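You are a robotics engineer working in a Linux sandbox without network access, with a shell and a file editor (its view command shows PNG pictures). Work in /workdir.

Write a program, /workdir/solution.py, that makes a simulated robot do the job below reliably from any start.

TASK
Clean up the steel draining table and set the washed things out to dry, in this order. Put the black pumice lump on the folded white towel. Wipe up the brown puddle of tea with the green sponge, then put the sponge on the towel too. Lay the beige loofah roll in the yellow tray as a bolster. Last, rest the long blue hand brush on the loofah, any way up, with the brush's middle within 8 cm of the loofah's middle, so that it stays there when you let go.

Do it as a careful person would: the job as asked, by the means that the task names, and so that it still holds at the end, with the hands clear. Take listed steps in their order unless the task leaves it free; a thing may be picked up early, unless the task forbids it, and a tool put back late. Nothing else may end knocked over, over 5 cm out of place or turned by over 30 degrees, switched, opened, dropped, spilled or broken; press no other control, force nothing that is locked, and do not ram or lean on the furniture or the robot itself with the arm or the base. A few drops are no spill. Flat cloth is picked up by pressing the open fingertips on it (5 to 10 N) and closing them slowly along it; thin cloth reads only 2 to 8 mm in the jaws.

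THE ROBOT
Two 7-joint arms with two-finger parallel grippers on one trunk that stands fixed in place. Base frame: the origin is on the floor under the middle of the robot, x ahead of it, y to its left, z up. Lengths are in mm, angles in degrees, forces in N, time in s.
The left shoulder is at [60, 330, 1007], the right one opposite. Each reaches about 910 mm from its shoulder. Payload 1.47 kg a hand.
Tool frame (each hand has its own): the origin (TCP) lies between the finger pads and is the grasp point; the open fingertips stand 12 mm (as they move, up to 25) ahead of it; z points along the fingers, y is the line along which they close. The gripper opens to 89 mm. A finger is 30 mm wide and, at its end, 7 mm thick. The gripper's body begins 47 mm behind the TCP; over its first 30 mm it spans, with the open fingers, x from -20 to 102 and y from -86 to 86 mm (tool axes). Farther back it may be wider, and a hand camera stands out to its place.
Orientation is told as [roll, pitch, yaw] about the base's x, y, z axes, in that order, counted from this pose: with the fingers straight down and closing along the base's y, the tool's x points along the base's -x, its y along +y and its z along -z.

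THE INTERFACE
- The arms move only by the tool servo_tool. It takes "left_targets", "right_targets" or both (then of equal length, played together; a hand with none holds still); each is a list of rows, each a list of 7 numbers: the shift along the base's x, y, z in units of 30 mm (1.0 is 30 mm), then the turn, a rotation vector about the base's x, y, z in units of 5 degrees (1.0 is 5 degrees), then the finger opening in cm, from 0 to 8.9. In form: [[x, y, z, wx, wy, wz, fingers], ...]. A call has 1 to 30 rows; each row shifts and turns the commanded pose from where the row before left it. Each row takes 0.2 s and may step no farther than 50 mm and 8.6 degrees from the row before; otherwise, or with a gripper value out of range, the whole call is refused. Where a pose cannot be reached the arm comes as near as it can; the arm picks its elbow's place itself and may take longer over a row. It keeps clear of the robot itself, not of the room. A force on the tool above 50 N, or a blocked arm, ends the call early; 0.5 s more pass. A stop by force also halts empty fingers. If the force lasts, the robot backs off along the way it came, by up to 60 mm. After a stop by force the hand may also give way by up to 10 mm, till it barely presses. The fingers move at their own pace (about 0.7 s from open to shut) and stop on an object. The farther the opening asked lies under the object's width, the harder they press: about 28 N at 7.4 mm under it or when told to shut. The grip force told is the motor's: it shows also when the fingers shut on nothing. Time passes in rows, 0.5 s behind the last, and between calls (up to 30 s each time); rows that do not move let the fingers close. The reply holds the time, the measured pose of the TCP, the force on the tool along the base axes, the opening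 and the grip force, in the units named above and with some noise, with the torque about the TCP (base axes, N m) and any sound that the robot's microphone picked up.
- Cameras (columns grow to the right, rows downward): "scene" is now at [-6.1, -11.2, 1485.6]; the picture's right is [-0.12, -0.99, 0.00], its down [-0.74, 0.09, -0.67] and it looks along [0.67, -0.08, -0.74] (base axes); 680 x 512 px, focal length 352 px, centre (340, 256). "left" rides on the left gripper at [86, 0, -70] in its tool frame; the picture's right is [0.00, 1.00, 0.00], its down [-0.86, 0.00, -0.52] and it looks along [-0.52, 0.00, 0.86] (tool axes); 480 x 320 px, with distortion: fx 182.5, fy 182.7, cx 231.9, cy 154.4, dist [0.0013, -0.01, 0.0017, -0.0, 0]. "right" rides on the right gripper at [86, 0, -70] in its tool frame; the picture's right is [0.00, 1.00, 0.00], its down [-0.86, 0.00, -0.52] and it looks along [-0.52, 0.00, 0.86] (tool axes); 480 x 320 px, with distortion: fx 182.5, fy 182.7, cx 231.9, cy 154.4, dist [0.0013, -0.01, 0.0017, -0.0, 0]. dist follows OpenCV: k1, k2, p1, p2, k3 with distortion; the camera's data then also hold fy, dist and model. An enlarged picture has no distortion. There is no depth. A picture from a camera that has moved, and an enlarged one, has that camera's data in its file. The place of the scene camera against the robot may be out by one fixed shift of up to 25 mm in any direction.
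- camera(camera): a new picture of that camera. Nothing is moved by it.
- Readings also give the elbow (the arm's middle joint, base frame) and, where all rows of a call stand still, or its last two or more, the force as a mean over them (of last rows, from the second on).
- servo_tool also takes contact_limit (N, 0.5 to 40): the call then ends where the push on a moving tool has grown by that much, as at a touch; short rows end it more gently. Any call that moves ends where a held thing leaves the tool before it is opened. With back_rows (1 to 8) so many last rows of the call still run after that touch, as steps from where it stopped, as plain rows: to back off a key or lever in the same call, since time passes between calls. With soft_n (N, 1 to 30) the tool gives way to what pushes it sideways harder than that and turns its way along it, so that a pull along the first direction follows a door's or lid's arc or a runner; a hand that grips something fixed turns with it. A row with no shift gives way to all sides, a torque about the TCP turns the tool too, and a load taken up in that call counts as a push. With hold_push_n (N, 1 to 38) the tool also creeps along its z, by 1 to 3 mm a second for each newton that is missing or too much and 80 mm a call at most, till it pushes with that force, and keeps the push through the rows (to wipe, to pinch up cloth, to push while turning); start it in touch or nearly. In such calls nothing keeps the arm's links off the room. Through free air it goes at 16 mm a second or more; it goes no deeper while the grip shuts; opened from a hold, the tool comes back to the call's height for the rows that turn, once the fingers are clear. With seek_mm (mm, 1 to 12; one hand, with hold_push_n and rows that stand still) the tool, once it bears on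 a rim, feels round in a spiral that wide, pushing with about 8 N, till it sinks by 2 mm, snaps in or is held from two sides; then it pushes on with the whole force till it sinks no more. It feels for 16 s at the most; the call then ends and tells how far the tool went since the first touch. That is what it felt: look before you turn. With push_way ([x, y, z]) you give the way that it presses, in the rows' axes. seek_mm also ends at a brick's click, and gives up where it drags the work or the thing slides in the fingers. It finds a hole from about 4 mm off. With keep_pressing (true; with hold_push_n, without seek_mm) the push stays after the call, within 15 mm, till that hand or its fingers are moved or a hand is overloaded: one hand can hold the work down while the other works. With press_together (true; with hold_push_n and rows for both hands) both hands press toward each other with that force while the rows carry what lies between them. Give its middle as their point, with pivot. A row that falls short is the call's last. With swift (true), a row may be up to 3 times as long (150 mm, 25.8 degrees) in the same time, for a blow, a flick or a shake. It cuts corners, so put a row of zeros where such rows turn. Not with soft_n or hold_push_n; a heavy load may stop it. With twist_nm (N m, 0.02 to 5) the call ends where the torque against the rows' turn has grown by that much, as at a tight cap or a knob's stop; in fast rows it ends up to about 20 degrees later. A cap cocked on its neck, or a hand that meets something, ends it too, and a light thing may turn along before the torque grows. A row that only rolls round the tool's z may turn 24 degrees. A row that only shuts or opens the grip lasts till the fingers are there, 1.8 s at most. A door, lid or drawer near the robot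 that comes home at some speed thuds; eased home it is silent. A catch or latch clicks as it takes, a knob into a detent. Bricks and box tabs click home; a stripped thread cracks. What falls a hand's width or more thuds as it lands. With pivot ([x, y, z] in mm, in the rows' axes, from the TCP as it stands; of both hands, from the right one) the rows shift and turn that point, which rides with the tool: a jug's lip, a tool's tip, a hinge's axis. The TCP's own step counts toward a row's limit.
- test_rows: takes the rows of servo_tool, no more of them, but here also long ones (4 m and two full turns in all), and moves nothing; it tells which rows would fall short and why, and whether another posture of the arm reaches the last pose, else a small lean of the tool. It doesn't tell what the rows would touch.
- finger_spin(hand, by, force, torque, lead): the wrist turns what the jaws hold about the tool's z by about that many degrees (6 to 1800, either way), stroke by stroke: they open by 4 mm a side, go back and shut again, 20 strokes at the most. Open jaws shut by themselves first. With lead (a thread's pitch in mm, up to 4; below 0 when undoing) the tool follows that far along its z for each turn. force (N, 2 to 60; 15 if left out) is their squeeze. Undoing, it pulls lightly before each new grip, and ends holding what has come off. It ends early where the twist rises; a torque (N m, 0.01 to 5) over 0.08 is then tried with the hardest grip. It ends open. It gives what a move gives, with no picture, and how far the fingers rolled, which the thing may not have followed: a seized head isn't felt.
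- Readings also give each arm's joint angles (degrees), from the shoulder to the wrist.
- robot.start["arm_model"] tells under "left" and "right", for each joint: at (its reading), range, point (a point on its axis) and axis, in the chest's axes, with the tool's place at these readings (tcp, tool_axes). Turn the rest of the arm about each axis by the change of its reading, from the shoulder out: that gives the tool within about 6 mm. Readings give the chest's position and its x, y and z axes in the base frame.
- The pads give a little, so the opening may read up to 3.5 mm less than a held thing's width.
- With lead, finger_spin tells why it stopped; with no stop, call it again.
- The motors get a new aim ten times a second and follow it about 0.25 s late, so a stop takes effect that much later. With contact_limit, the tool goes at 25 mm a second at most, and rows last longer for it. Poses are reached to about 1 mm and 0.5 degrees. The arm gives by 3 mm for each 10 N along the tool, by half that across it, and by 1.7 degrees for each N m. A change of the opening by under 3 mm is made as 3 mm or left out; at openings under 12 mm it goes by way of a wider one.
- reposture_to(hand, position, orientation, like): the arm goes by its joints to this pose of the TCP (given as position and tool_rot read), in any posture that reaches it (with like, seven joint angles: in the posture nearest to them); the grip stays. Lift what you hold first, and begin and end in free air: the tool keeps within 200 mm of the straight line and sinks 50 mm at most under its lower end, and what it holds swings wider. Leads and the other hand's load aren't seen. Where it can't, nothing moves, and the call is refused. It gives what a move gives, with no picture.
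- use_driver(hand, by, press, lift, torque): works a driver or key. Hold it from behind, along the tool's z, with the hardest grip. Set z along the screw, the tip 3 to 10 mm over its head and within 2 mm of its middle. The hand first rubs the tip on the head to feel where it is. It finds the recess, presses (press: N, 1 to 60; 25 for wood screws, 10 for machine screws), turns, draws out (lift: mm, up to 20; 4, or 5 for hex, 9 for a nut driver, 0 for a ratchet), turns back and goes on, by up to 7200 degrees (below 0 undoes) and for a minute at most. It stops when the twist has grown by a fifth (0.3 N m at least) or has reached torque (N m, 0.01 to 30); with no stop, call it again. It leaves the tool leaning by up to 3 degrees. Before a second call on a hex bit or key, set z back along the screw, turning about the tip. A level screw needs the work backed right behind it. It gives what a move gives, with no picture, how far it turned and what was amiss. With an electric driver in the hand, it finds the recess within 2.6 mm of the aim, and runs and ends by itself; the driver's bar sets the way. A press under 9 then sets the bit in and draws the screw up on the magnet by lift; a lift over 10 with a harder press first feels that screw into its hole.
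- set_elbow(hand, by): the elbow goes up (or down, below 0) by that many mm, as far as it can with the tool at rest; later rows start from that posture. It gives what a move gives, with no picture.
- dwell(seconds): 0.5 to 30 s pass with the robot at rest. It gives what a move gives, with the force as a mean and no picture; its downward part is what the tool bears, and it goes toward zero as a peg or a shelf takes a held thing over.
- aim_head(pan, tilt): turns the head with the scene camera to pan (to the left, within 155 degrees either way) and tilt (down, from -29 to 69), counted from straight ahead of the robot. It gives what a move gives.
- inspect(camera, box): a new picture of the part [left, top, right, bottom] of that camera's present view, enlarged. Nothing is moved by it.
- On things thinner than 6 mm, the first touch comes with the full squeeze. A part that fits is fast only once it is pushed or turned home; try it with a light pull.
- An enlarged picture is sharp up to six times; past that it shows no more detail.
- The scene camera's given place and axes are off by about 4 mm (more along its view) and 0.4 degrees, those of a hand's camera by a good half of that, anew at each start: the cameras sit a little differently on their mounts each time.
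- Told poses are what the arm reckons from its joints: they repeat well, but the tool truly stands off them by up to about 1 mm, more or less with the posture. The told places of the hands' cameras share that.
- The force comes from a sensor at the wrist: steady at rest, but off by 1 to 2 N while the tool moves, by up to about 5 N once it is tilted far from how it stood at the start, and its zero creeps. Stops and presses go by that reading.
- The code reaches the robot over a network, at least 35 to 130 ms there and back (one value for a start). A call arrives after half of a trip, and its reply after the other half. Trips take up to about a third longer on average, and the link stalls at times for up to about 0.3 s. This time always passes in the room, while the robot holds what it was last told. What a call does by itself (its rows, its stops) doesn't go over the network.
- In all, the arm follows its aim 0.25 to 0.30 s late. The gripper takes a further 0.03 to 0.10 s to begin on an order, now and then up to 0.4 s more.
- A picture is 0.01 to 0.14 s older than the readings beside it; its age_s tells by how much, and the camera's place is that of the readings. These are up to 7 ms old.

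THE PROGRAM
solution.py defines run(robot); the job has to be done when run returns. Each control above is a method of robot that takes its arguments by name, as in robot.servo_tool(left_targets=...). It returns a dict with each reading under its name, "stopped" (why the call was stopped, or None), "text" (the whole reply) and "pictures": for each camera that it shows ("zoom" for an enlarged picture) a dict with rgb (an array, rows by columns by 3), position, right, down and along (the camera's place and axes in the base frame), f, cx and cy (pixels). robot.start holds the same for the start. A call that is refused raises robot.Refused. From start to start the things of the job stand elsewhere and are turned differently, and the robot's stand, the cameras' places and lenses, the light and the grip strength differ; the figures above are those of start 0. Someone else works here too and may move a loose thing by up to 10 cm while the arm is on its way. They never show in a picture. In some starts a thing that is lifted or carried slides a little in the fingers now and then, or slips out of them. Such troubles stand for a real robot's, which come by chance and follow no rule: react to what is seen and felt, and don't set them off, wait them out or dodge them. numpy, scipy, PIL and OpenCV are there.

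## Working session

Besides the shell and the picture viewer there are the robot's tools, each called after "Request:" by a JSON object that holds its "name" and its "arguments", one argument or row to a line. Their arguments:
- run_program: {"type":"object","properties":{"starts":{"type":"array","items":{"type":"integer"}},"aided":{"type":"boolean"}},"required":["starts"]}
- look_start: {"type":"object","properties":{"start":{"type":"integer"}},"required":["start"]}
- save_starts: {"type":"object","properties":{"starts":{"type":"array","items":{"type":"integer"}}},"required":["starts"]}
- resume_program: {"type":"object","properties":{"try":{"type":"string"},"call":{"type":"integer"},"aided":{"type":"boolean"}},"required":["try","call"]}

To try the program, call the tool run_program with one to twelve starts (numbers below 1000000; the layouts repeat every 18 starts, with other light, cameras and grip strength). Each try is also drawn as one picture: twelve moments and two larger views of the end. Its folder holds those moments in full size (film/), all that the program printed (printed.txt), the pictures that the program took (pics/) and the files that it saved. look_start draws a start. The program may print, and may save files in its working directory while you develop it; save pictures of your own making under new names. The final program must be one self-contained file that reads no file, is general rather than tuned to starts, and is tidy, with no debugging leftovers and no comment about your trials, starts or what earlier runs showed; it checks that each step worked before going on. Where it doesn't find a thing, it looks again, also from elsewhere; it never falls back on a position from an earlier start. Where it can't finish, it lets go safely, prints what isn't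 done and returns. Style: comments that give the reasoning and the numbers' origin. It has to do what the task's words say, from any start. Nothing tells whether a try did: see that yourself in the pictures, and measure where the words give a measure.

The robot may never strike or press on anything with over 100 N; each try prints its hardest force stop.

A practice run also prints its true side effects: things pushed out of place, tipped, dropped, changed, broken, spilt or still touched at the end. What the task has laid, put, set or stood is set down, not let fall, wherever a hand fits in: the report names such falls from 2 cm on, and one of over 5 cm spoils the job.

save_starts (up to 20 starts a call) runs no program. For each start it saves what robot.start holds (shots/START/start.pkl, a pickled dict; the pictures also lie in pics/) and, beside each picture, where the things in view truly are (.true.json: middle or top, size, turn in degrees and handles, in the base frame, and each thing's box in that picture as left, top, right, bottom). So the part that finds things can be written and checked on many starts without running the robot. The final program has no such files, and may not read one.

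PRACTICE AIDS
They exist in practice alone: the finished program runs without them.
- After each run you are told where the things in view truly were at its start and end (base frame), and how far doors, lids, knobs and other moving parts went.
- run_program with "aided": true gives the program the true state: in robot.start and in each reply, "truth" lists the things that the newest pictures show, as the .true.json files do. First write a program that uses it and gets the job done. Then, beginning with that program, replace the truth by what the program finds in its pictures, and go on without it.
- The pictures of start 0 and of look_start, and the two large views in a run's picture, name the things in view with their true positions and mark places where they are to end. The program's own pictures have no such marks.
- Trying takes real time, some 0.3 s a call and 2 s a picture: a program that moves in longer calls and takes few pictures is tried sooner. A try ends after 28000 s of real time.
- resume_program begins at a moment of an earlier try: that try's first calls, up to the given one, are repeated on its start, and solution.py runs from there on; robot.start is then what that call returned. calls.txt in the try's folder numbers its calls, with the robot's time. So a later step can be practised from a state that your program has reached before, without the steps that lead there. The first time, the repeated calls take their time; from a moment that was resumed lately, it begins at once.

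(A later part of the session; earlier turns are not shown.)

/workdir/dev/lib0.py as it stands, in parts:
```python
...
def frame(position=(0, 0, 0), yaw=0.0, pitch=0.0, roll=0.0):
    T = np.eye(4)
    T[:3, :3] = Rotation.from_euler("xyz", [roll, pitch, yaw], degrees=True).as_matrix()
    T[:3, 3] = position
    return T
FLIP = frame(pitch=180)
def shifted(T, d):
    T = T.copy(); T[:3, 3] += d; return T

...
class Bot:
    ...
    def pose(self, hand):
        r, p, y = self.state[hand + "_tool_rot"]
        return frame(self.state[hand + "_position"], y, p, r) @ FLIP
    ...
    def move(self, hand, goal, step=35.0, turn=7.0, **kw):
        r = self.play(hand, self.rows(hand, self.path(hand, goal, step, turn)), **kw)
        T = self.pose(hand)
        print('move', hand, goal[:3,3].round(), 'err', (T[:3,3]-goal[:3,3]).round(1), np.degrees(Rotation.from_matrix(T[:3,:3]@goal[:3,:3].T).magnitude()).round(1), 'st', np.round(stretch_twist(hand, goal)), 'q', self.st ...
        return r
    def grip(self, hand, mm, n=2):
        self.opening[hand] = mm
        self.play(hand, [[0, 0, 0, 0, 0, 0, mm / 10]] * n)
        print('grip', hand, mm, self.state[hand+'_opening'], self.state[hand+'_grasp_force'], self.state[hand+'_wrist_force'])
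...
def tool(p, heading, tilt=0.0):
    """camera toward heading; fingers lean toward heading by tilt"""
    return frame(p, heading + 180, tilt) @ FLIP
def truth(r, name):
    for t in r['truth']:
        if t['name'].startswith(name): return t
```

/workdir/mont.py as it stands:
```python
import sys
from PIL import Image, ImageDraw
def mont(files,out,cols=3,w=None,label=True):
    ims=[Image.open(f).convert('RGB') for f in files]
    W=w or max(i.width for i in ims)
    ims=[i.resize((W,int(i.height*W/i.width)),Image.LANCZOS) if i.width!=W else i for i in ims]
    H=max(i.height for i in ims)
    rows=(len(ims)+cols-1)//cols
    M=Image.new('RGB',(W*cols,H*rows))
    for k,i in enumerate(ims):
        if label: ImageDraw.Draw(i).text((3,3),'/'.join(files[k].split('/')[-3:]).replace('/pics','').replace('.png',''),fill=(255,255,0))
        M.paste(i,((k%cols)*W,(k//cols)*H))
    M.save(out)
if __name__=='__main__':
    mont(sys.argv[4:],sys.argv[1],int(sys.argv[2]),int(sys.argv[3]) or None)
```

View /workdir/v/a.png

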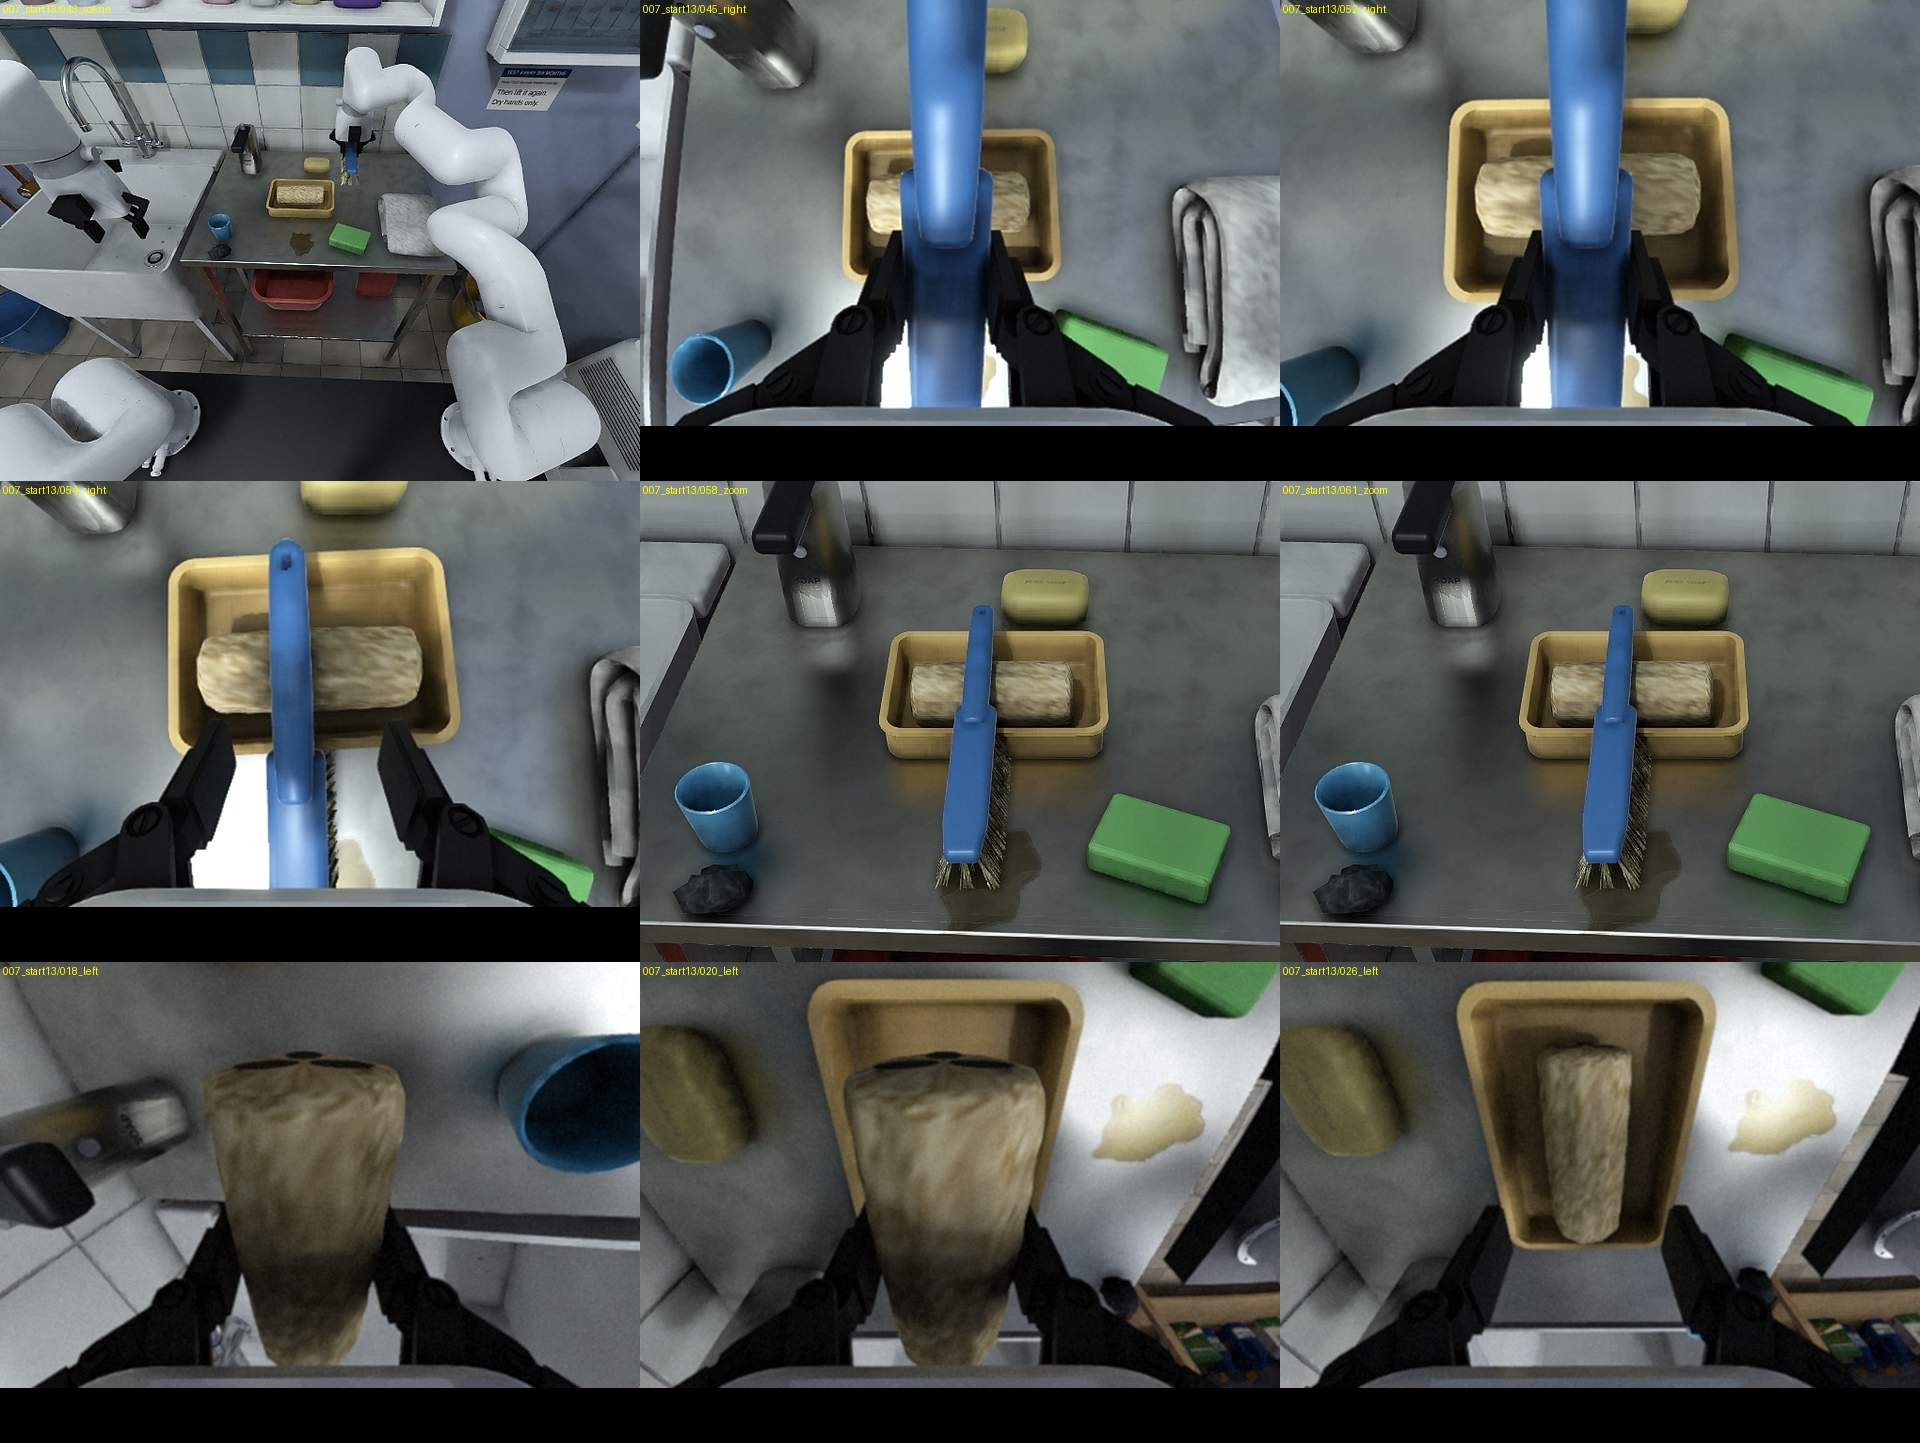

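```bash
cd /workdir; cat runs/007_start13/calls.txt | tr '\n' ';'; cat > dev/e5.py <<'EOF'
def obj(t,z=None):
    c=list(t.get('centre',t.get('top')))
    if z is not None: c[2]=z
    return frame(c,t['yaw'])
def short(r):
    return [(t['name'][:6],t.get('centre',t.get('top')),t.get('yaw'),t.get('tilt'),t.get('foot_top_z')) for t in r['truth'] if t['name'][:6] in('hand b','loofah','pocket')]
def avg(b,hand,n=25):
    F=[];M=[]
    for i in range(n):
        r=b.robot.dwell(seconds=0.5); F.append(r[hand+'_mean force']); M.append(r[hand+'_moment'])
    b.state=r
    return np.mean(F,0),np.mean(M,0)
def quiet(b):
    import io,contextlib
    return contextlib.redirect_stdout(io.StringIO())
def run(robot):
    b=Bot(robot); b.opening['right']=20
    B=frame((781,-70,860),180); G=frame((30,0,58),0,15)@FLIP; P=B@G
    with quiet(b):
        F1,M1=avg(b,'right')
        b.move('right',shifted(P,(0,0,1))); b.grip('right',70); b.move('right',shifted(P,(0,0,90)))
        F0,M0=avg(b,'right')
    print(F1-F0,M1-M0, 'com x_b', 30-(M1-M0)[1]/(F0-F1)[2]*1000)
    print(short(robot.camera(camera='right')))
    for xc in (30,):
      with quiet(b):
        b.move('right',P); b.grip('right',20); b.move('right',shifted(P,(0,0,90)))
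        Q=frame((661,82,895),180)@frame((-xc,0,30.5))@G
        b.move('right',shifted(Q,(0,0,40))); b.move('right',shifted(Q,(0,0,8)))
      b.move('right',shifted(Q,(0,0,-6)),step=1,contact_limit=2.5)
      print(short(robot.camera(camera='right')))
      b.grip('right',44); print(short(robot.camera(camera='right')))
      b.grip('right',70); print(short(robot.camera(camera='right')))
EOF
cat dev/lib0.py dev/e5.py > solution.py
```

```text
1 6.6 s servo_tool;2 7.5 s servo_tool;3 11.6 s servo_tool;4 11.7 s camera;5 13.6 s servo_tool;6 13.7 s camera;7 15.3 s dwell;8 18.8 s servo_tool;9 20.4 s servo_tool;10 21.5 s servo_tool;11 21.6 s camera;12 23.6 s servo_tool;13 25.2 s dwell;14 25.4 s camera;15 28.2 s servo_tool;16 28.4 s camera;17 30.2 s servo_tool;18 33.1 s servo_tool;19 34.3 s servo_tool;20 36.2 s servo_tool;21 36.3 s camera;22 40.6 s servo_tool;23 42.2 s servo_tool;24 46.7 s servo_tool;25 46.8 s camera;26 48.4 s dwell;27 50.1 s servo_tool;28 52.5 s servo_tool;29 53.9 s servo_tool;30 54.0 s camera;31 55.9 s servo_tool;32 57.6 s dwell;33 57.7 s camera;34 57.8 s camera;35 60.3 s servo_tool;36 60.4 s camera;37 62.1 s servo_tool;38 63.7 s dwell;39 67.1 s servo_tool;40 68.8 s dwell;41 68.9 s camera;42 70.4 s servo_tool;43 70.5 s camera;44 72.3 s servo_tool;45 76.6 s servo_tool;46 76.7 s inspect;47 97.3 s dwell;48 97.4 s inspect;49 118.1 s dwell;
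```

Request:
{"name": "resume_program", "arguments": {
  "try": "007_start13",
  "call": 32,
  "aided": true
}}

```text
start 13: the program ran to its end; ended at 135 s after 65 calls; force stops 0; side effects: hot bottle tipped; hand brush on the floor; soak bowl was pushed out of place; hot bottle was pushed out of place; picture: runs/008_start13/film.png
truly, at the start (base frame, mm): pumice lump middle [444.0, 289.0, 874.0], turned -61.0 degrees; folded hand towel middle [570.0, -250.0, 887.0], turned 180.0 degrees; sponge middle [500.0, -70.0, 876.0]; loofah middle [664.0, 321.0, 891.0], turned 77.0 degrees; pocket finds tray inside top [660.0, 80.0, 864.0], turned -90.0 degrees; hand brush middle [781.0, -70.0, 899.0], turned 180.0 degrees; dosing cup middle [516.0, 300.0, 888.0], turned 180.0 degrees; pocket finds tray middle [660.0, 80.0, 880.0], turned -90.0 degrees
truly, at the end (base frame, mm): pumice lump middle [444.0, 289.0, 874.0], turned -61.0 degrees; folded hand towel middle [570.0, -250.0, 887.0], turned 180.0 degrees; sponge middle [500.0, -70.0, 876.0]; loofah middle [656.0, 82.0, 895.0], turned 89.0 degrees; pocket finds tray inside top [660.0, 80.0, 864.0], turned -90.0 degrees; hand brush middle [660.0, -1005.0, 910.0], turned 82.0 degrees; pocket finds tray middle [660.0, 80.0, 880.0], turned -90.0 degrees; laundry soap middle [846.0, 40.0, 878.0], turned -90.0 degrees; sensor soap dispenser power button middle [802.0, 280.0, 955.0], slid to -0.0 (shut 0.0, open 3.0); sensor soap dispenser pump rod middle [836.0, 280.0, 1026.0], slid to -0.0 (shut 0.0, open 13.0); sensor soap dispenser middle [811.0, 280.0, 938.0], turned -90.0 degrees; dosing cup middle [516.0, 300.0, 888.0], turned 180.0 degrees
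truly, parts that move: sensor soap dispenser power button slides from 0 (shut) to 3 (open) mm: -0 at the start, -0 to -0 on the way, -0 at the end; sensor soap dispenser pump rod slides from 0 (shut) to 13 (open) mm: -0 at the start, -0 to -0 on the way, -0 at the end; tap spout turns from 0 (shut) to 60 (open) degrees: 0 at the start, 0 to 0 on the way, 0 at the end; cold tap turns from 0 (shut) to 85 (open) degrees: -0 at the start, -0 to -0 on the way, -0 at the end
[ 0.06    0.1028 -2.3144] [-0.0252 -0.0096  0.006 ] com x_b 34.147943311441395
[('loofah', [661.0, 82.0, 895.0], 89.0, 18, [856.0, 934.0]), ('pocket', [660.0, 80.0, 864.0], -90.0, None, None), ('hand b', [780.0, -70.0, 899.0], 180.0, 0, [860.0, 938.0]), ('pocket', [660.0, 80.0, 880.0], -90.0, 0, [860.0, 900.0])]
  STOP stopped in row 14 (right hand): the force on the tool changed by as much as was asked; the commanded pose now lies on the row's line, as far along as the tool got
move right [661.  82. 978.] err [-0.6  0.3  5.7] 0.4 st [633. -36.] q [34.7, 49.1, 5.6, 45.8, -13.8, 73.9, 40.6] F [-1.1, 0.1, -1.1] open 35.6 27.4
[('loofah', [661.0, 82.0, 895.0], 89.0, 18, [856.0, 934.0]), ('pocket', [660.0, 80.0, 864.0], -90.0, None, None), ('hand b', [690.0, 82.0, 964.0], 180.0, 0, [924.0, 1003.0]), ('pocket', [660.0, 80.0, 880.0], -90.0, 0, [860.0, 900.0])]
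grip right 44 44.0 0.1 [-0.9, 0.2, 0.1]
[('loofah', [654.0, 82.0, 895.0], 89.0, 4, [862.0, 928.0]), ('pocket', [660.0, 80.0, 864.0], -90.0, None, None), ('hand b', [402.0, 150.0, 884.0], -176.0, 136, [766.0, 1003.0]), ('pocket', [660.0, 80.0, 880.0], -90.0, 0, [860.0, 900.0])]
grip right 70 70.0 0.1 [-1.0, 0.2, 0.3]
[('loofah', [656.0, 82.0, 895.0], 89.0, 0, [864.0, 925.0]), ('pocket', [660.0, 80.0, 864.0], -90.0, None, None), ('hand b', [651.0, -991.0, 1024.0], 113.0, 47, [893.0, 1155.0]), ('pocket', [660.0, 80.0, 880.0], -90.0, 0, [860.0, 900.0])]
```

```bash
cd /workdir; d=runs/008_start13; ls $d/pics/*.png $d/film| tr '\n' ' '; tail -12 $d/calls.txt | tr '\n' ';'; python3 mont.py v/a.png 3 560 $(ls $d/pics/*right.png | tail -3) $(ls $d/film/*.png | tail -3)
```

```text
runs/008_start13/pics/106_right.png runs/008_start13/pics/115_right.png runs/008_start13/pics/117_right.png runs/008_start13/pics/119_right.png  runs/008_start13/film: 00_0s.png 01_12s.png 02_25s.png 03_41s.png 04_52s.png 05_63s.png 06_74s.png 07_86s.png 08_97s.png 09_108s.png 10_121s.png 11_135s.png 86 119.4 s camera;87 121.2 s servo_tool;88 122.7 s servo_tool;89 124.9 s servo_tool;90 127.4 s servo_tool;91 128.2 s servo_tool;92 131.6 s servo_tool;93 131.8 s camera;94 133.1 s servo_tool;95 133.2 s camera;96 134.5 s servo_tool;97 134.7 s camera;
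```

View /workdir/v/a.png

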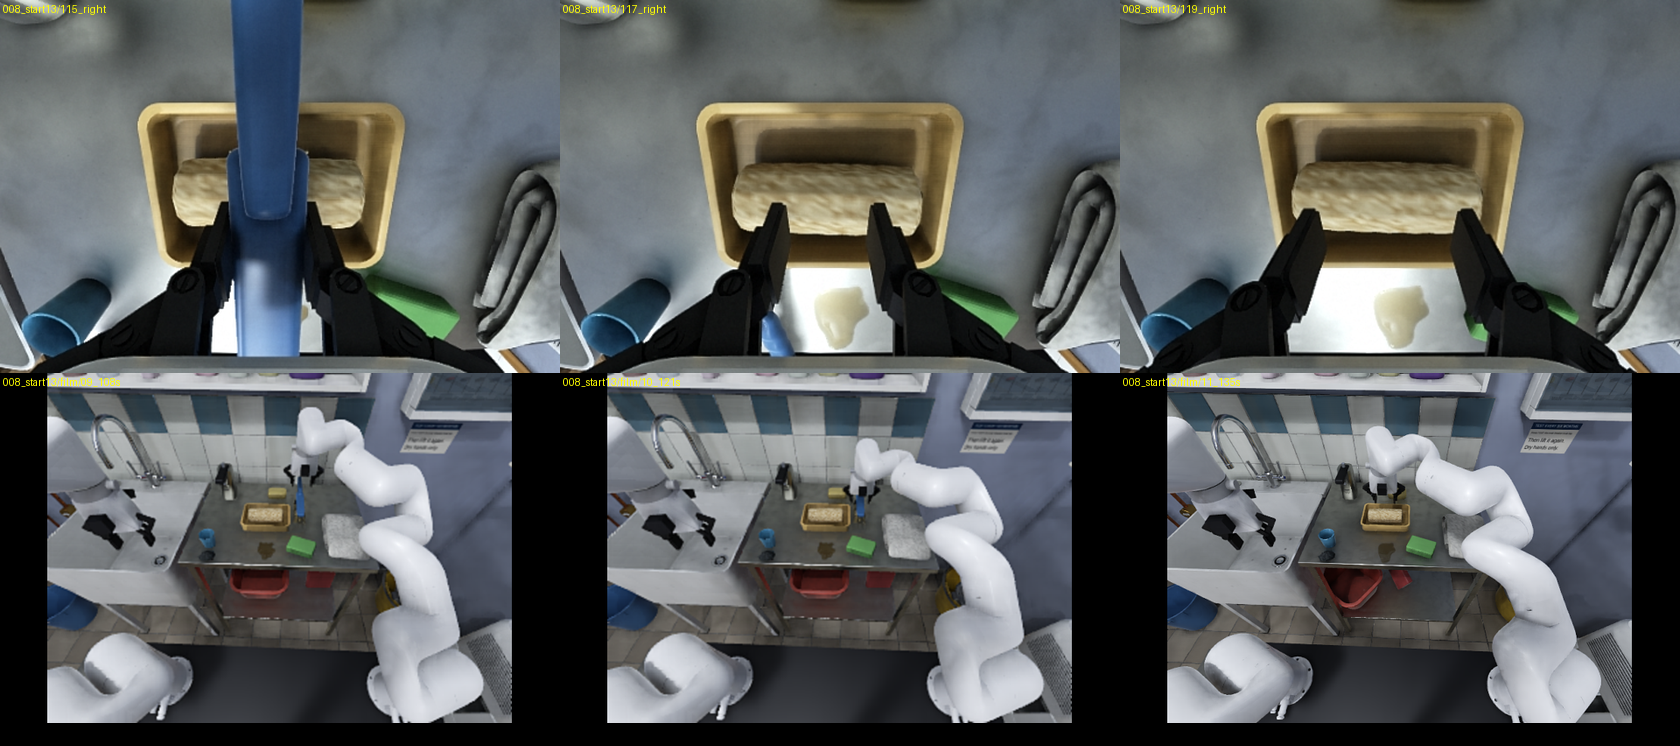

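```bash
cd /workdir; python3 - <<'EOF'
s=open('dev/e5.py').read()
head=s[:s.index('def run')]
open('dev/eh.py','w').write(head)
open('dev/e6.py','w').write('''
def run(robot):
    b=Bot(robot); b.opening['left']=52
    TR=frame((660,80,860),-90)
    with quiet(b):
        Q=shifted(TR@frame((0,0,34.5+8),180)@frame(roll=-20)@FLIP,(19,0,0))
        Q=TR@frame((0,19,34.5),180)@frame(roll=-20)@frame((0,0,8))@FLIP
        b.move('left',shifted(Q,(0,0,70))); b.move('left',shifted(Q,(0,0,45)))
    b.move('left',shifted(Q,(0,0,-5)),step=3,contact_limit=2)
    with quiet(b):
        b.grip('left',68); b.move('left',b.pose('left')@frame((0,0,-80)))
    print(short(robot.camera(camera='left')))
    with quiet(b):
        b.move('left',tool((330,400,1080),10))
        B=frame((781,-70,860),180); G=frame((30,0,58),0,15)@FLIP; P=B@G
        b.grip('right',60)
        b.move('right',shifted(P,(0,0,80))); b.move('right',P)
    for k in range(3):
        with quiet(b):
            F0,M0=avg(b,'right',6)
            b.grip('right',20); b.move('right',shifted(P,(0,0,8)))
            F1,M1=avg(b,'right',6)
            if k<2: b.move('right',shifted(P,(0,0,.5))); b.grip('right',60)
        print((F1-F0).round(2),(M1-M0).round(3), 'com x_b', 30-(M1-M0)[1]/(F0-F1)[2]*1000)
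    with quiet(b): b.move('right',shifted(P,(0,0,90)))
    print(short(robot.camera(camera='right')))
''')
EOF
cat dev/lib0.py dev/eh.py dev/e6.py > solution.py
```

```text
(no output)
```

Request:
{"name": "resume_program", "arguments": {
  "try": "007_start13",
  "call": 14,
  "aided": true
}}

```text
start 13: the program ran to its end; ended at 107 s after 58 calls; force stops 0; side effects: hand brush is still touched; picture: runs/009_start13/film.png
truly, at the start (base frame, mm): pumice lump middle [444.0, 289.0, 874.0], turned -61.0 degrees; folded hand towel middle [570.0, -250.0, 887.0], turned 180.0 degrees; sponge middle [500.0, -70.0, 876.0]; loofah middle [664.0, 321.0, 891.0], turned 77.0 degrees; pocket finds tray inside top [660.0, 80.0, 864.0], turned -90.0 degrees; hand brush middle [781.0, -70.0, 899.0], turned 180.0 degrees; dosing cup middle [516.0, 300.0, 888.0], turned 180.0 degrees; pocket finds tray middle [660.0, 80.0, 880.0], turned -90.0 degrees
truly, at the end (base frame, mm): pumice lump middle [444.0, 289.0, 874.0], turned -61.0 degrees; folded hand towel middle [570.0, -250.0, 887.0], turned 180.0 degrees; sponge middle [500.0, -70.0, 876.0]; loofah middle [679.0, 86.0, 895.0], turned 90.0 degrees; pocket finds tray inside top [660.0, 80.0, 864.0], turned -90.0 degrees; hand brush middle [781.0, -71.0, 989.0], turned 180.0 degrees; laundry soap middle [846.0, 40.0, 878.0], turned -90.0 degrees; pocket finds tray middle [660.0, 80.0, 880.0], turned -90.0 degrees; dosing cup middle [516.0, 300.0, 888.0], turned 180.0 degrees; sensor soap dispenser pump rod middle [836.0, 280.0, 1026.0], slid to -0.0 (shut 0.0, open 13.0); sensor soap dispenser middle [811.0, 280.0, 938.0], turned -90.0 degrees
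truly, parts that move: sensor soap dispenser power button slides from 0 (shut) to 3 (open) mm: -0 at the start, -0 to -0 on the way, -0 at the end; sensor soap dispenser pump rod slides from 0 (shut) to 13 (open) mm: -0 at the start, -0 to -0 on the way, -0 at the end; tap spout turns from 0 (shut) to 60 (open) degrees: 0 at the start, 0 to 0 on the way, 0 at the end; cold tap turns from 0 (shut) to 85 (open) degrees: -0 at the start, -0 to -0 on the way, -0 at the end
  STOP stopped in row 19 (left hand): the force on the tool changed by as much as was asked; the commanded pose now lies on the row's line, as far along as the tool got
move left [676.  80. 897.] err [-0.2 -0.2  3.8] 0.4 st [525. -65.] q [47.9, 32.3, -28.7, 94.7, 10.1, 38.5, -71.0] F [-0.3, 0.8, -0.2] open 60.8 27.1
[('loofah', [679.0, 86.0, 895.0], 90.0, 0, [864.0, 925.0]), ('pocket', [660.0, 80.0, 864.0], -90.0, None, None), ('hand b', [781.0, -70.0, 899.0], 180.0, 0, [860.0, 938.0]), ('pocket', [660.0, 80.0, 880.0], -90.0, 0, [860.0, 900.0])]
[-0.16  0.08 -2.52] [-0.005 -0.055 -0.01 ] com x_b 51.810971579643095
[-0.17 -0.24 -2.48] [ 0.022 -0.042 -0.002] com x_b 46.80107526881721
[-0.04 -0.12 -2.65] [-0.007 -0.047 -0.015] com x_b 47.64335223692501
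[('loofah', [679.0, 86.0, 895.0], 90.0, 0, [864.0, 925.0]), ('pocket', [660.0, 80.0, 864.0], -90.0, None, None), ('hand b', [781.0, -71.0, 989.0], 180.0, 0, [950.0, 1028.0]), ('pocket', [660.0, 80.0, 880.0], -90.0, 0, [860.0, 900.0])]
```

```bash
cd /workdir; tail -2 runs/009_start13/calls.txt; cat > dev/e7.py <<'EOF'
def run(robot):
    b=Bot(robot); b.opening['right']=20
    G=frame((30,0,58),0,15)@FLIP
    for th,xc in ((16.5,20),(16.5,30),(16.5,8),(14,20),(19,20)):
        r=robot.camera(camera='right'); L=truth(r,'loofah')['centre']
        with quiet(b):
            Q=frame(L,180,th)@frame((-xc,0,30.5))@G
            b.move('right',shifted(Q,(0,0,40))); b.move('right',shifted(Q,(0,0,8)))
            b.move('right',shifted(Q,(0,0,-4)),step=1,contact_limit=2)
        s0=short(robot.camera(camera='right'))
        print(th,xc,'dz',(b.pose('right')-Q)[2,3].round(1),s0[0][1:4],[x[1:] for x in s0 if x[0]=='hand b'])
        with quiet(b): b.grip('right',50)
        robot.dwell(seconds=8)
        s0=short(robot.camera(camera='right')); print('   ',s0[0][1:4],s0[1][1:3],[x[1:] for x in s0 if x[0]=='hand b'])
        t=[x for x in s0 if x[0]=='hand b'][0]
        if np.linalg.norm(np.array(t[1])-L)>85 or t[4][0]<865: return
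        with quiet(b):
            b.move('right',frame(t[1],t[2],t[3])@frame((0,0,-39))@G)
            b.grip('right',20); b.move('right',shifted(b.pose('right'),(0,0,30)))
EOF
cat dev/lib0.py dev/eh.py dev/e7.py > solution.py
```

```text
71 106.4 s servo_tool
72 106.6 s camera
```

Request:
{"name": "resume_program", "arguments": {
  "try": "009_start13",
  "call": 72,
  "aided": true
}}

```text
start 13: the program ran to its end; ended at 141 s after 19 calls; force stops 0; side effects: none; picture: runs/010_start13/film.png
truly, at the start (base frame, mm): pumice lump middle [444.0, 289.0, 874.0], turned -61.0 degrees; folded hand towel middle [570.0, -250.0, 887.0], turned 180.0 degrees; sponge middle [500.0, -70.0, 876.0]; loofah middle [664.0, 321.0, 891.0], turned 77.0 degrees; pocket finds tray inside top [660.0, 80.0, 864.0], turned -90.0 degrees; hand brush middle [781.0, -70.0, 899.0], turned 180.0 degrees; dosing cup middle [516.0, 300.0, 888.0], turned 180.0 degrees; pocket finds tray middle [660.0, 80.0, 880.0], turned -90.0 degrees
truly, at the end (base frame, mm): pumice lump middle [444.0, 289.0, 874.0], turned -61.0 degrees; folded hand towel middle [570.0, -250.0, 887.0], turned 180.0 degrees; sponge middle [500.0, -70.0, 876.0]; loofah middle [691.0, 83.0, 895.0], turned 87.0 degrees; pocket finds tray inside top [660.0, 80.0, 864.0], turned -90.0 degrees; hand brush middle [485.0, 120.0, 891.0], turned 174.0 degrees; pocket finds tray middle [660.0, 80.0, 880.0], turned -90.0 degrees; laundry soap middle [846.0, 40.0, 878.0], turned -90.0 degrees; sensor soap dispenser power button middle [802.0, 280.0, 955.0], slid to -0.0 (shut 0.0, open 3.0); sensor soap dispenser pump rod middle [836.0, 280.0, 1026.0], slid to -0.0 (shut 0.0, open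 13.0); sensor soap dispenser middle [811.0, 280.0, 938.0], turned -90.0 degrees; dosing cup middle [516.0, 300.0, 888.0], turned 180.0 degrees
truly, parts that move: sensor soap dispenser power button slides from 0 (shut) to 3 (open) mm: -0 at the start, -0 to -0 on the way, -0 at the end; sensor soap dispenser pump rod slides from 0 (shut) to 13 (open) mm: -0 at the start, -0 to -0 on the way, -0 at the end; cold tap turns from 0 (shut) to 85 (open) degrees: -0 at the start, -0 to -0 on the way, -0 at the end; tap spout turns from 0 (shut) to 60 (open) degrees: 0 at the start, 0 to 0 on the way, 0 at the end
16.5 20 dz 1.0 ([681.0, 82.0, 895.0], 90.0, 0) [([681.0, 82.0, 967.0], 180.0, 17, [889.0, 1045.0])]
    ([681.0, 82.0, 895.0], 90.0, 1) ([660.0, 80.0, 864.0], -90.0) [([681.0, 82.0, 967.0], -180.0, 16, [889.0, 1045.0])]
16.5 30 dz 0.9 ([681.0, 82.0, 895.0], 90.0, 0) [([690.0, 82.0, 971.0], -180.0, 17, [892.0, 1049.0])]
    ([691.0, 83.0, 895.0], 87.0, 18) ([660.0, 80.0, 864.0], -90.0) [([485.0, 120.0, 891.0], 174.0, 89, [847.0, 936.0])]
```

```bash
cd /workdir; sed -i 's/for th,xc in .*/for th,xc in ((16.5,10),(16.5,0),(16.5,-6),(14,8),(19,8),(16.5,16),(16.5,24)):/; s/seconds=8/seconds=20/' dev/e7.py; cat dev/lib0.py dev/eh.py dev/e7.py > solution.py
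```

```text
(no output)
```

Request:
{"name": "resume_program", "arguments": {
  "try": "009_start13",
  "call": 72,
  "aided": true
}}

```text
start 13: the program ran to its end; ended at 164 s after 19 calls; force stops 0; side effects: none; picture: runs/011_start13/film.png
truly, at the start (base frame, mm): pumice lump middle [444.0, 289.0, 874.0], turned -61.0 degrees; folded hand towel middle [570.0, -250.0, 887.0], turned 180.0 degrees; sponge middle [500.0, -70.0, 876.0]; loofah middle [664.0, 321.0, 891.0], turned 77.0 degrees; pocket finds tray inside top [660.0, 80.0, 864.0], turned -90.0 degrees; hand brush middle [781.0, -70.0, 899.0], turned 180.0 degrees; dosing cup middle [516.0, 300.0, 888.0], turned 180.0 degrees; pocket finds tray middle [660.0, 80.0, 880.0], turned -90.0 degrees
truly, at the end (base frame, mm): pumice lump middle [444.0, 289.0, 874.0], turned -61.0 degrees; folded hand towel middle [570.0, -250.0, 887.0], turned 180.0 degrees; sponge middle [500.0, -70.0, 876.0]; loofah middle [680.0, 82.0, 895.0], turned 90.0 degrees; hand brush middle [571.0, 85.0, 935.0], turned -178.0 degrees; pocket finds tray middle [660.0, 80.0, 880.0], turned -90.0 degrees; laundry soap middle [846.0, 40.0, 878.0], turned -90.0 degrees; dosing cup middle [516.0, 300.0, 888.0], turned 180.0 degrees; sensor soap dispenser middle [811.0, 280.0, 938.0], turned -90.0 degrees; sensor soap dispenser pump rod middle [836.0, 280.0, 1026.0], slid to -0.0 (shut 0.0, open 13.0)
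truly, parts that move: sensor soap dispenser pump rod slides from 0 (shut) to 13 (open) mm: -0 at the start, -0 to -0 on the way, -0 at the end; sensor soap dispenser power button slides from 0 (shut) to 3 (open) mm: -0 at the start, -0 to -0 on the way, -0 at the end
16.5 10 dz 0.7 ([681.0, 82.0, 895.0], 90.0, 0) [([671.0, 81.0, 964.0], 180.0, 16, [887.0, 1041.0])]
    ([680.0, 82.0, 895.0], 90.0, 1) ([660.0, 80.0, 864.0], -90.0) [([670.0, 81.0, 964.0], -180.0, 16, [886.0, 1042.0])]
16.5 0 dz 0.6 ([681.0, 82.0, 895.0], 90.0, 0) [([661.0, 81.0, 962.0], -180.0, 17, [884.0, 1040.0])]
    ([680.0, 82.0, 895.0], 90.0, 0) ([660.0, 80.0, 864.0], -90.0) [([571.0, 85.0, 935.0], -178.0, 16, [858.0, 1012.0])]
```

```bash
cd /workdir; cat > dev/e7.py <<'EOF'
def run(robot):
    b=Bot(robot); b.opening['right']=20
    G=frame((30,0,58),0,15)@FLIP
    for th,xc in CASES:
        r=robot.camera(camera='right'); L=truth(r,'loofah')['centre']
        with quiet(b):
            Q=frame(L,180,th)@frame((-xc,0,30.5))@G
            b.move('right',shifted(Q,(0,0,40))); b.move('right',shifted(Q,(0,0,8)))
            b.move('right',shifted(Q,(0,0,-4)),step=1,contact_limit=2)
        s0=short(robot.camera(camera='right'))
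        print(th,xc,'dz',(b.pose('right')-Q)[2,3].round(1),s0[0][1:4],[x[1:] for x in s0 if x[0]=='hand b'])
        with quiet(b): b.grip('right',50,1)
        for dt in (0,.5,.5,1,2,5,10,30,30):
            s0=short(robot.dwell(seconds=dt) if dt else b.state); print('   ',dt,s0[0][1:4],[x[1:] for x in s0 if x[0]=='hand b'])
        t=[x for x in s0 if x[0]=='hand b'][0]
        if np.linalg.norm(np.array(t[1])-L)>85 or t[4][0]<865: return
        with quiet(b):
            b.move('right',frame(t[1],t[2],t[3])@frame((0,0,-39))@G)
            b.grip('right',20); b.move('right',shifted(b.pose('right'),(0,0,30)))
CASES=((16.5,12),(16.5,0))
EOF
cat dev/lib0.py dev/eh.py dev/e7.py > solution.py
```

```text
(no output)
```

Request:
{"name": "resume_program", "arguments": {
  "try": "009_start13",
  "call": 72,
  "aided": true
}}

```text
start 13: the program ran to its end; ended at 198 s after 14 calls; force stops 0; side effects: none; picture: runs/012_start13/film.png
truly, at the start (base frame, mm): pumice lump middle [444.0, 289.0, 874.0], turned -61.0 degrees; folded hand towel middle [570.0, -250.0, 887.0], turned 180.0 degrees; sponge middle [500.0, -70.0, 876.0]; loofah middle [664.0, 321.0, 891.0], turned 77.0 degrees; pocket finds tray inside top [660.0, 80.0, 864.0], turned -90.0 degrees; hand brush middle [781.0, -70.0, 899.0], turned 180.0 degrees; dosing cup middle [516.0, 300.0, 888.0], turned 180.0 degrees; pocket finds tray middle [660.0, 80.0, 880.0], turned -90.0 degrees
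truly, at the end (base frame, mm): pumice lump middle [444.0, 289.0, 874.0], turned -61.0 degrees; folded hand towel middle [570.0, -250.0, 887.0], turned 180.0 degrees; sponge middle [500.0, -70.0, 876.0]; loofah middle [639.0, 85.0, 894.0], turned 86.0 degrees; pocket finds tray inside top [660.0, 80.0, 864.0], turned -90.0 degrees; hand brush middle [519.0, 91.0, 904.0], turned 174.0 degrees; pocket finds tray middle [660.0, 80.0, 880.0], turned -90.0 degrees; laundry soap middle [846.0, 40.0, 878.0], turned -90.0 degrees; dosing cup middle [516.0, 300.0, 888.0], turned 180.0 degrees; sensor soap dispenser middle [811.0, 280.0, 938.0], turned -90.0 degrees; sensor soap dispenser pump rod middle [836.0, 280.0, 1026.0], slid to -0.0 (shut 0.0, open 13.0)
truly, parts that move: sensor soap dispenser pump rod slides from 0 (shut) to 13 (open) mm: -0 at the start, -0 to -0 on the way, -0 at the end; sensor soap dispenser power button slides from 0 (shut) to 3 (open) mm: -0 at the start, -0 to -0 on the way, -0 at the end
16.5 12 dz 1.5 ([681.0, 82.0, 895.0], 90.0, 0) [([674.0, 82.0, 966.0], 180.0, 17, [888.0, 1044.0])]
    0 ([639.0, 85.0, 894.0], 86.0, 143) [([519.0, 91.0, 904.0], 174.0, 3, [858.0, 950.0])]
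    0.5 ([639.0, 85.0, 894.0], 86.0, 143) [([519.0, 91.0, 904.0], 174.0, 3, [858.0, 950.0])]
    0.5 ([639.0, 85.0, 894.0], 86.0, 143) [([519.0, 91.0, 904.0], 174.0, 3, [858.0, 950.0])]
    1 ([639.0, 85.0, 894.0], 86.0, 143) [([519.0, 91.0, 904.0], 174.0, 3, [858.0, 950.0])]
    2 ([639.0, 85.0, 894.0], 86.0, 143) [([519.0, 91.0, 904.0], 174.0, 3, [858.0, 950.0])]
    5 ([639.0, 85.0, 894.0], 86.0, 143) [([519.0, 91.0, 904.0], 174.0, 3, [858.0, 950.0])]
    10 ([639.0, 85.0, 894.0], 86.0, 143) [([519.0, 91.0, 904.0], 174.0, 3, [858.0, 950.0])]
    30 ([639.0, 85.0, 894.0], 86.0, 143) [([519.0, 91.0, 904.0], 174.0, 3, [858.0, 950.0])]
    30 ([639.0, 85.0, 894.0], 86.0, 143) [([519.0, 91.0, 904.0], 174.0, 3, [858.0, 950.0])]
```

```bash
cd /workdir; cat > dev/e8.py <<'EOF'
def run(robot):
    b=Bot(robot); b.opening['right']=20
    # re-grip with more lean so that the lengthwise pose is within reach
    with quiet(b):
        B=frame((781,-71,860),180); G=frame((30,0,58),0,15)@FLIP
        b.move('right',shifted(B@G,(0,0,.5))); b.grip('right',60)
        G=frame((40,0,58),0,30)@FLIP
        b.move('right',B@G); b.grip('right',20); b.move('right',shifted(B@G,(0,0,100)))
    for e in CASES:
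        r=robot.camera(camera='right'); L=truth(r,'loofah')['centre']
        with quiet(b):
            Q=frame(L,-90)@frame((-20,e,30.5))@G
            b.move('right',shifted(Q,(0,0,40))); b.move('right',shifted(Q,(0,0,8)))
        b.move('right',shifted(Q,(0,0,-4)),step=1,contact_limit=3)
        s0=short(robot.camera(camera='right'))
        print(e,'dz',(b.pose('right')-Q)[2,3].round(1),s0[0][1:4],[x[1:] for x in s0 if x[0]=='hand b'])
        with quiet(b): b.grip('right',50,1)
        for dt in (0,2,20):
            s0=short(robot.dwell(seconds=dt) if dt else b.state); print('   ',dt,s0[0][1:4],[x[1:] for x in s0 if x[0]=='hand b'])
        t=[x for x in s0 if x[0]=='hand b'][0]
        if t[3]>5: return
        with quiet(b):
            b.grip('right',20); b.move('right',shifted(b.pose('right'),(0,0,30)))
CASES=(0,1.5,-1.5,3,-3,4.5,-4.5,6,-6,8,-8)
EOF
cat dev/lib0.py dev/eh.py dev/e8.py > solution.py
```

```text
(no output)
```

Request:
{"name": "resume_program", "arguments": {
  "try": "009_start13",
  "call": 72,
  "aided": true
}}

```text
start 13: the program ran to its end; ended at 307 s after 63 calls; force stops 0; side effects: hand brush is still touched; picture: runs/013_start13/film.png
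truly, at the start (base frame, mm): pumice lump middle [444.0, 289.0, 874.0], turned -61.0 degrees; folded hand towel middle [570.0, -250.0, 887.0], turned 180.0 degrees; sponge middle [500.0, -70.0, 876.0]; loofah middle [664.0, 321.0, 891.0], turned 77.0 degrees; pocket finds tray inside top [660.0, 80.0, 864.0], turned -90.0 degrees; hand brush middle [781.0, -70.0, 899.0], turned 180.0 degrees; dosing cup middle [516.0, 300.0, 888.0], turned 180.0 degrees; pocket finds tray middle [660.0, 80.0, 880.0], turned -90.0 degrees
truly, at the end (base frame, mm): pumice lump middle [444.0, 289.0, 874.0], turned -61.0 degrees; folded hand towel middle [570.0, -250.0, 887.0], turned 180.0 degrees; sponge middle [500.0, -70.0, 876.0]; loofah middle [680.0, 90.0, 895.0], turned 91.0 degrees; pocket finds tray inside top [660.0, 80.0, 864.0], turned -90.0 degrees; hand brush middle [690.0, 101.0, 964.0], turned -89.0 degrees; pocket finds tray middle [660.0, 80.0, 880.0], turned -90.0 degrees; laundry soap middle [846.0, 40.0, 878.0], turned -90.0 degrees; sensor soap dispenser pump rod middle [836.0, 280.0, 1026.0], slid to -0.0 (shut 0.0, open 13.0); sensor soap dispenser middle [811.0, 280.0, 938.0], turned -90.0 degrees; dosing cup middle [516.0, 300.0, 888.0], turned 180.0 degrees
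truly, parts that move: sensor soap dispenser pump rod slides from 0 (shut) to 13 (open) mm: -0 at the start, -0 to -0 on the way, -0 at the end
] q [8.5, 51.1, 34.5, 52.0, -0.5, 67.2, -61.4] F [-1.2, -1.1, -1.0] open 36.0 28.5
-1.5 dz 5.6 ([681.0, 85.0, 895.0], 90.0, 3) [([680.0, 95.0, 968.0], -90.0, 6, [916.0, 1021.0])]
    0 ([681.0, 84.0, 895.0], 90.0, 3) [([680.0, 94.0, 965.0], -90.0, 3, [918.0, 1011.0])]
    2 ([681.0, 84.0, 895.0], 90.0, 3) [([679.0, 94.0, 965.0], -90.0, 3, [918.0, 1011.0])]
    20 ([681.0, 84.0, 895.0], 90.0, 3) [([679.0, 94.0, 965.0], -90.0, 3, [918.0, 1011.0])]
  STOP stopped in row 9 (right hand): the force on the tool changed by as much as was asked; the commanded pose now lies on the row's line, as far along as the tool got
move right [684.  66. 980.] err [-0.2  0.3  9.2] 0.4 st [630.  62.] q [9.7, 53.2, 34.3, 48.1, -0.5, 68.9, -62.0] F [-1.0, -1.1, 0.2] open 36.0 27.5
3 dz 5.2 ([681.0, 84.0, 895.0], 90.0, 3) [([684.0, 97.0, 965.0], -90.0, 3, [918.0, 1011.0])]
    0 ([683.0, 84.0, 895.0], 90.0, 4) [([689.0, 98.0, 965.0], -90.0, 4, [918.0, 1012.0])]
    2 ([683.0, 84.0, 895.0], 90.0, 4) [([689.0, 97.0, 965.0], -90.0, 4, [918.0, 1012.0])]
    20 ([683.0, 84.0, 895.0], 90.0, 4) [([689.0, 97.0, 965.0], -89.0, 4, [918.0, 1012.0])]
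  STOP stopped in row 10 (right hand): the force on the tool changed by as much as was asked; the commanded pose now lies on the row's line, as far along as the tool got
move right [678.  66. 980.] err [0.5 0.1 9.3] 0.4 st [625.  62.] q [8.5, 51.0, 34.5, 52.4, 0.2, 66.7, -62.0] F [-1.1, -0.8, -1.2] open 36.0 27.8
-3 dz 5.3 ([681.0, 88.0, 895.0], 91.0, 3) [([678.0, 97.0, 965.0], -89.0, 3, [918.0, 1012.0])]
    0 ([680.0, 88.0, 895.0], 91.0, 4) [([673.0, 97.0, 965.0], -89.0, 5, [917.0, 1012.0])]
    2 ([680.0, 88.0, 895.0], 91.0, 4) [([673.0, 97.0, 965.0], -89.0, 4, [917.0, 1012.0])]
    20 ([680.0, 88.0, 895.0], 91.0, 4) [([673.0, 97.0, 965.0], -90.0, 5, [917.0, 1012.0])]
  STOP stopped in row 9 (right hand): the force on the tool changed by as much as was asked; the commanded pose now lies on the row's line, as far along as the tool got
move right [686.  70. 980.] err [-0.3  0.4  8.3] 0.3 st [633.  62.] q [10.9, 54.0, 33.4, 46.4, -0.5, 69.2, -61.7] F [-1.0, -0.9, -1.2] open 36.0 28.6
4.5 dz 4.3 ([681.0, 90.0, 895.0], 91.0, 3) [([686.0, 101.0, 965.0], -90.0, 3, [919.0, 1010.0])]
    0 ([681.0, 89.0, 895.0], 91.0, 3) [([690.0, 101.0, 965.0], -90.0, 7, [917.0, 1012.0])]
    2 ([681.0, 89.0, 895.0], 91.0, 3) [([690.0, 101.0, 965.0], -89.0, 8, [917.0, 1013.0])]
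    20 ([680.0, 90.0, 895.0], 91.0, 3) [([690.0, 101.0, 964.0], -89.0, 7, [917.0, 1012.0])]
```

```bash
cd /workdir; d=runs/013_start13; grep -v STOP $d/printed.txt | head -14 | cut -c1-200; python3 mont.py v/a.png 3 600 $(ls $d/pics/*right.png | sed -n '2p;3p;$p') $(ls $d/film/*.png | tail -3)
```

```text
move right [681.  62. 980.] err [ 0.9 -0.7  4.1] 0.4 st [626.  62.] q [8.0, 51.6, 34.9, 52.3, -0.9, 66.8, -61.7] F [-1.1, -1.1, -1.0] open 36.0 28.1
0 dz 0.1 ([681.0, 82.0, 895.0], 90.0, 0) [([682.0, 101.0, 964.0], -90.0, 0, [924.0, 1003.0])]
    0 ([681.0, 80.0, 895.0], 90.0, 3) [([681.0, 93.0, 965.0], -90.0, 3, [919.0, 1011.0])]
    2 ([681.0, 80.0, 895.0], 90.0, 3) [([681.0, 93.0, 965.0], -90.0, 3, [919.0, 1011.0])]
    20 ([681.0, 80.0, 895.0], 90.0, 3) [([681.0, 93.0, 965.0], -90.0, 3, [919.0, 1011.0])]
move right [682.  62. 980.] err [0.7 0.4 4.2] 0.1 st [627.  62.] q [8.2, 51.9, 34.9, 51.8, -0.5, 66.7, -61.9] F [-1.2, -0.9, -0.5] open 36.0 28.6
1.5 dz 0.2 ([681.0, 80.0, 895.0], 90.0, 3) [([683.0, 94.0, 965.0], -90.0, 3, [918.0, 1013.0])]
    0 ([682.0, 80.0, 895.0], 89.0, 5) [([689.0, 94.0, 965.0], -90.0, 5, [918.0, 1012.0])]
    2 ([682.0, 80.0, 895.0], 89.0, 5) [([689.0, 94.0, 965.0], -90.0, 5, [918.0, 1012.0])]
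    20 ([683.0, 81.0, 895.0], 90.0, 4) [([689.0, 94.0, 965.0], -90.0, 5, [918.0, 1012.0])]
move right [680.  63. 980.] err [0.4 0.1 9.6] 0.4 st [625.  62.] q [8.5, 51.1, 34.5, 52.0, -0.5, 67.2, -61.4] F [-1.2, -1.1, -1.0] open 36.0 28.5
-1.5 dz 5.6 ([681.0, 85.0, 895.0], 90.0, 3) [([680.0, 95.0, 968.0], -90.0, 6, [916.0, 1021.0])]
    0 ([681.0, 84.0, 895.0], 90.0, 3) [([680.0, 94.0, 965.0], -90.0, 3, [918.0, 1011.0])]
    2 ([681.0, 84.0, 895.0], 90.0, 3) [([679.0, 94.0, 965.0], -90.0, 3, [918.0, 1011.0])]
```

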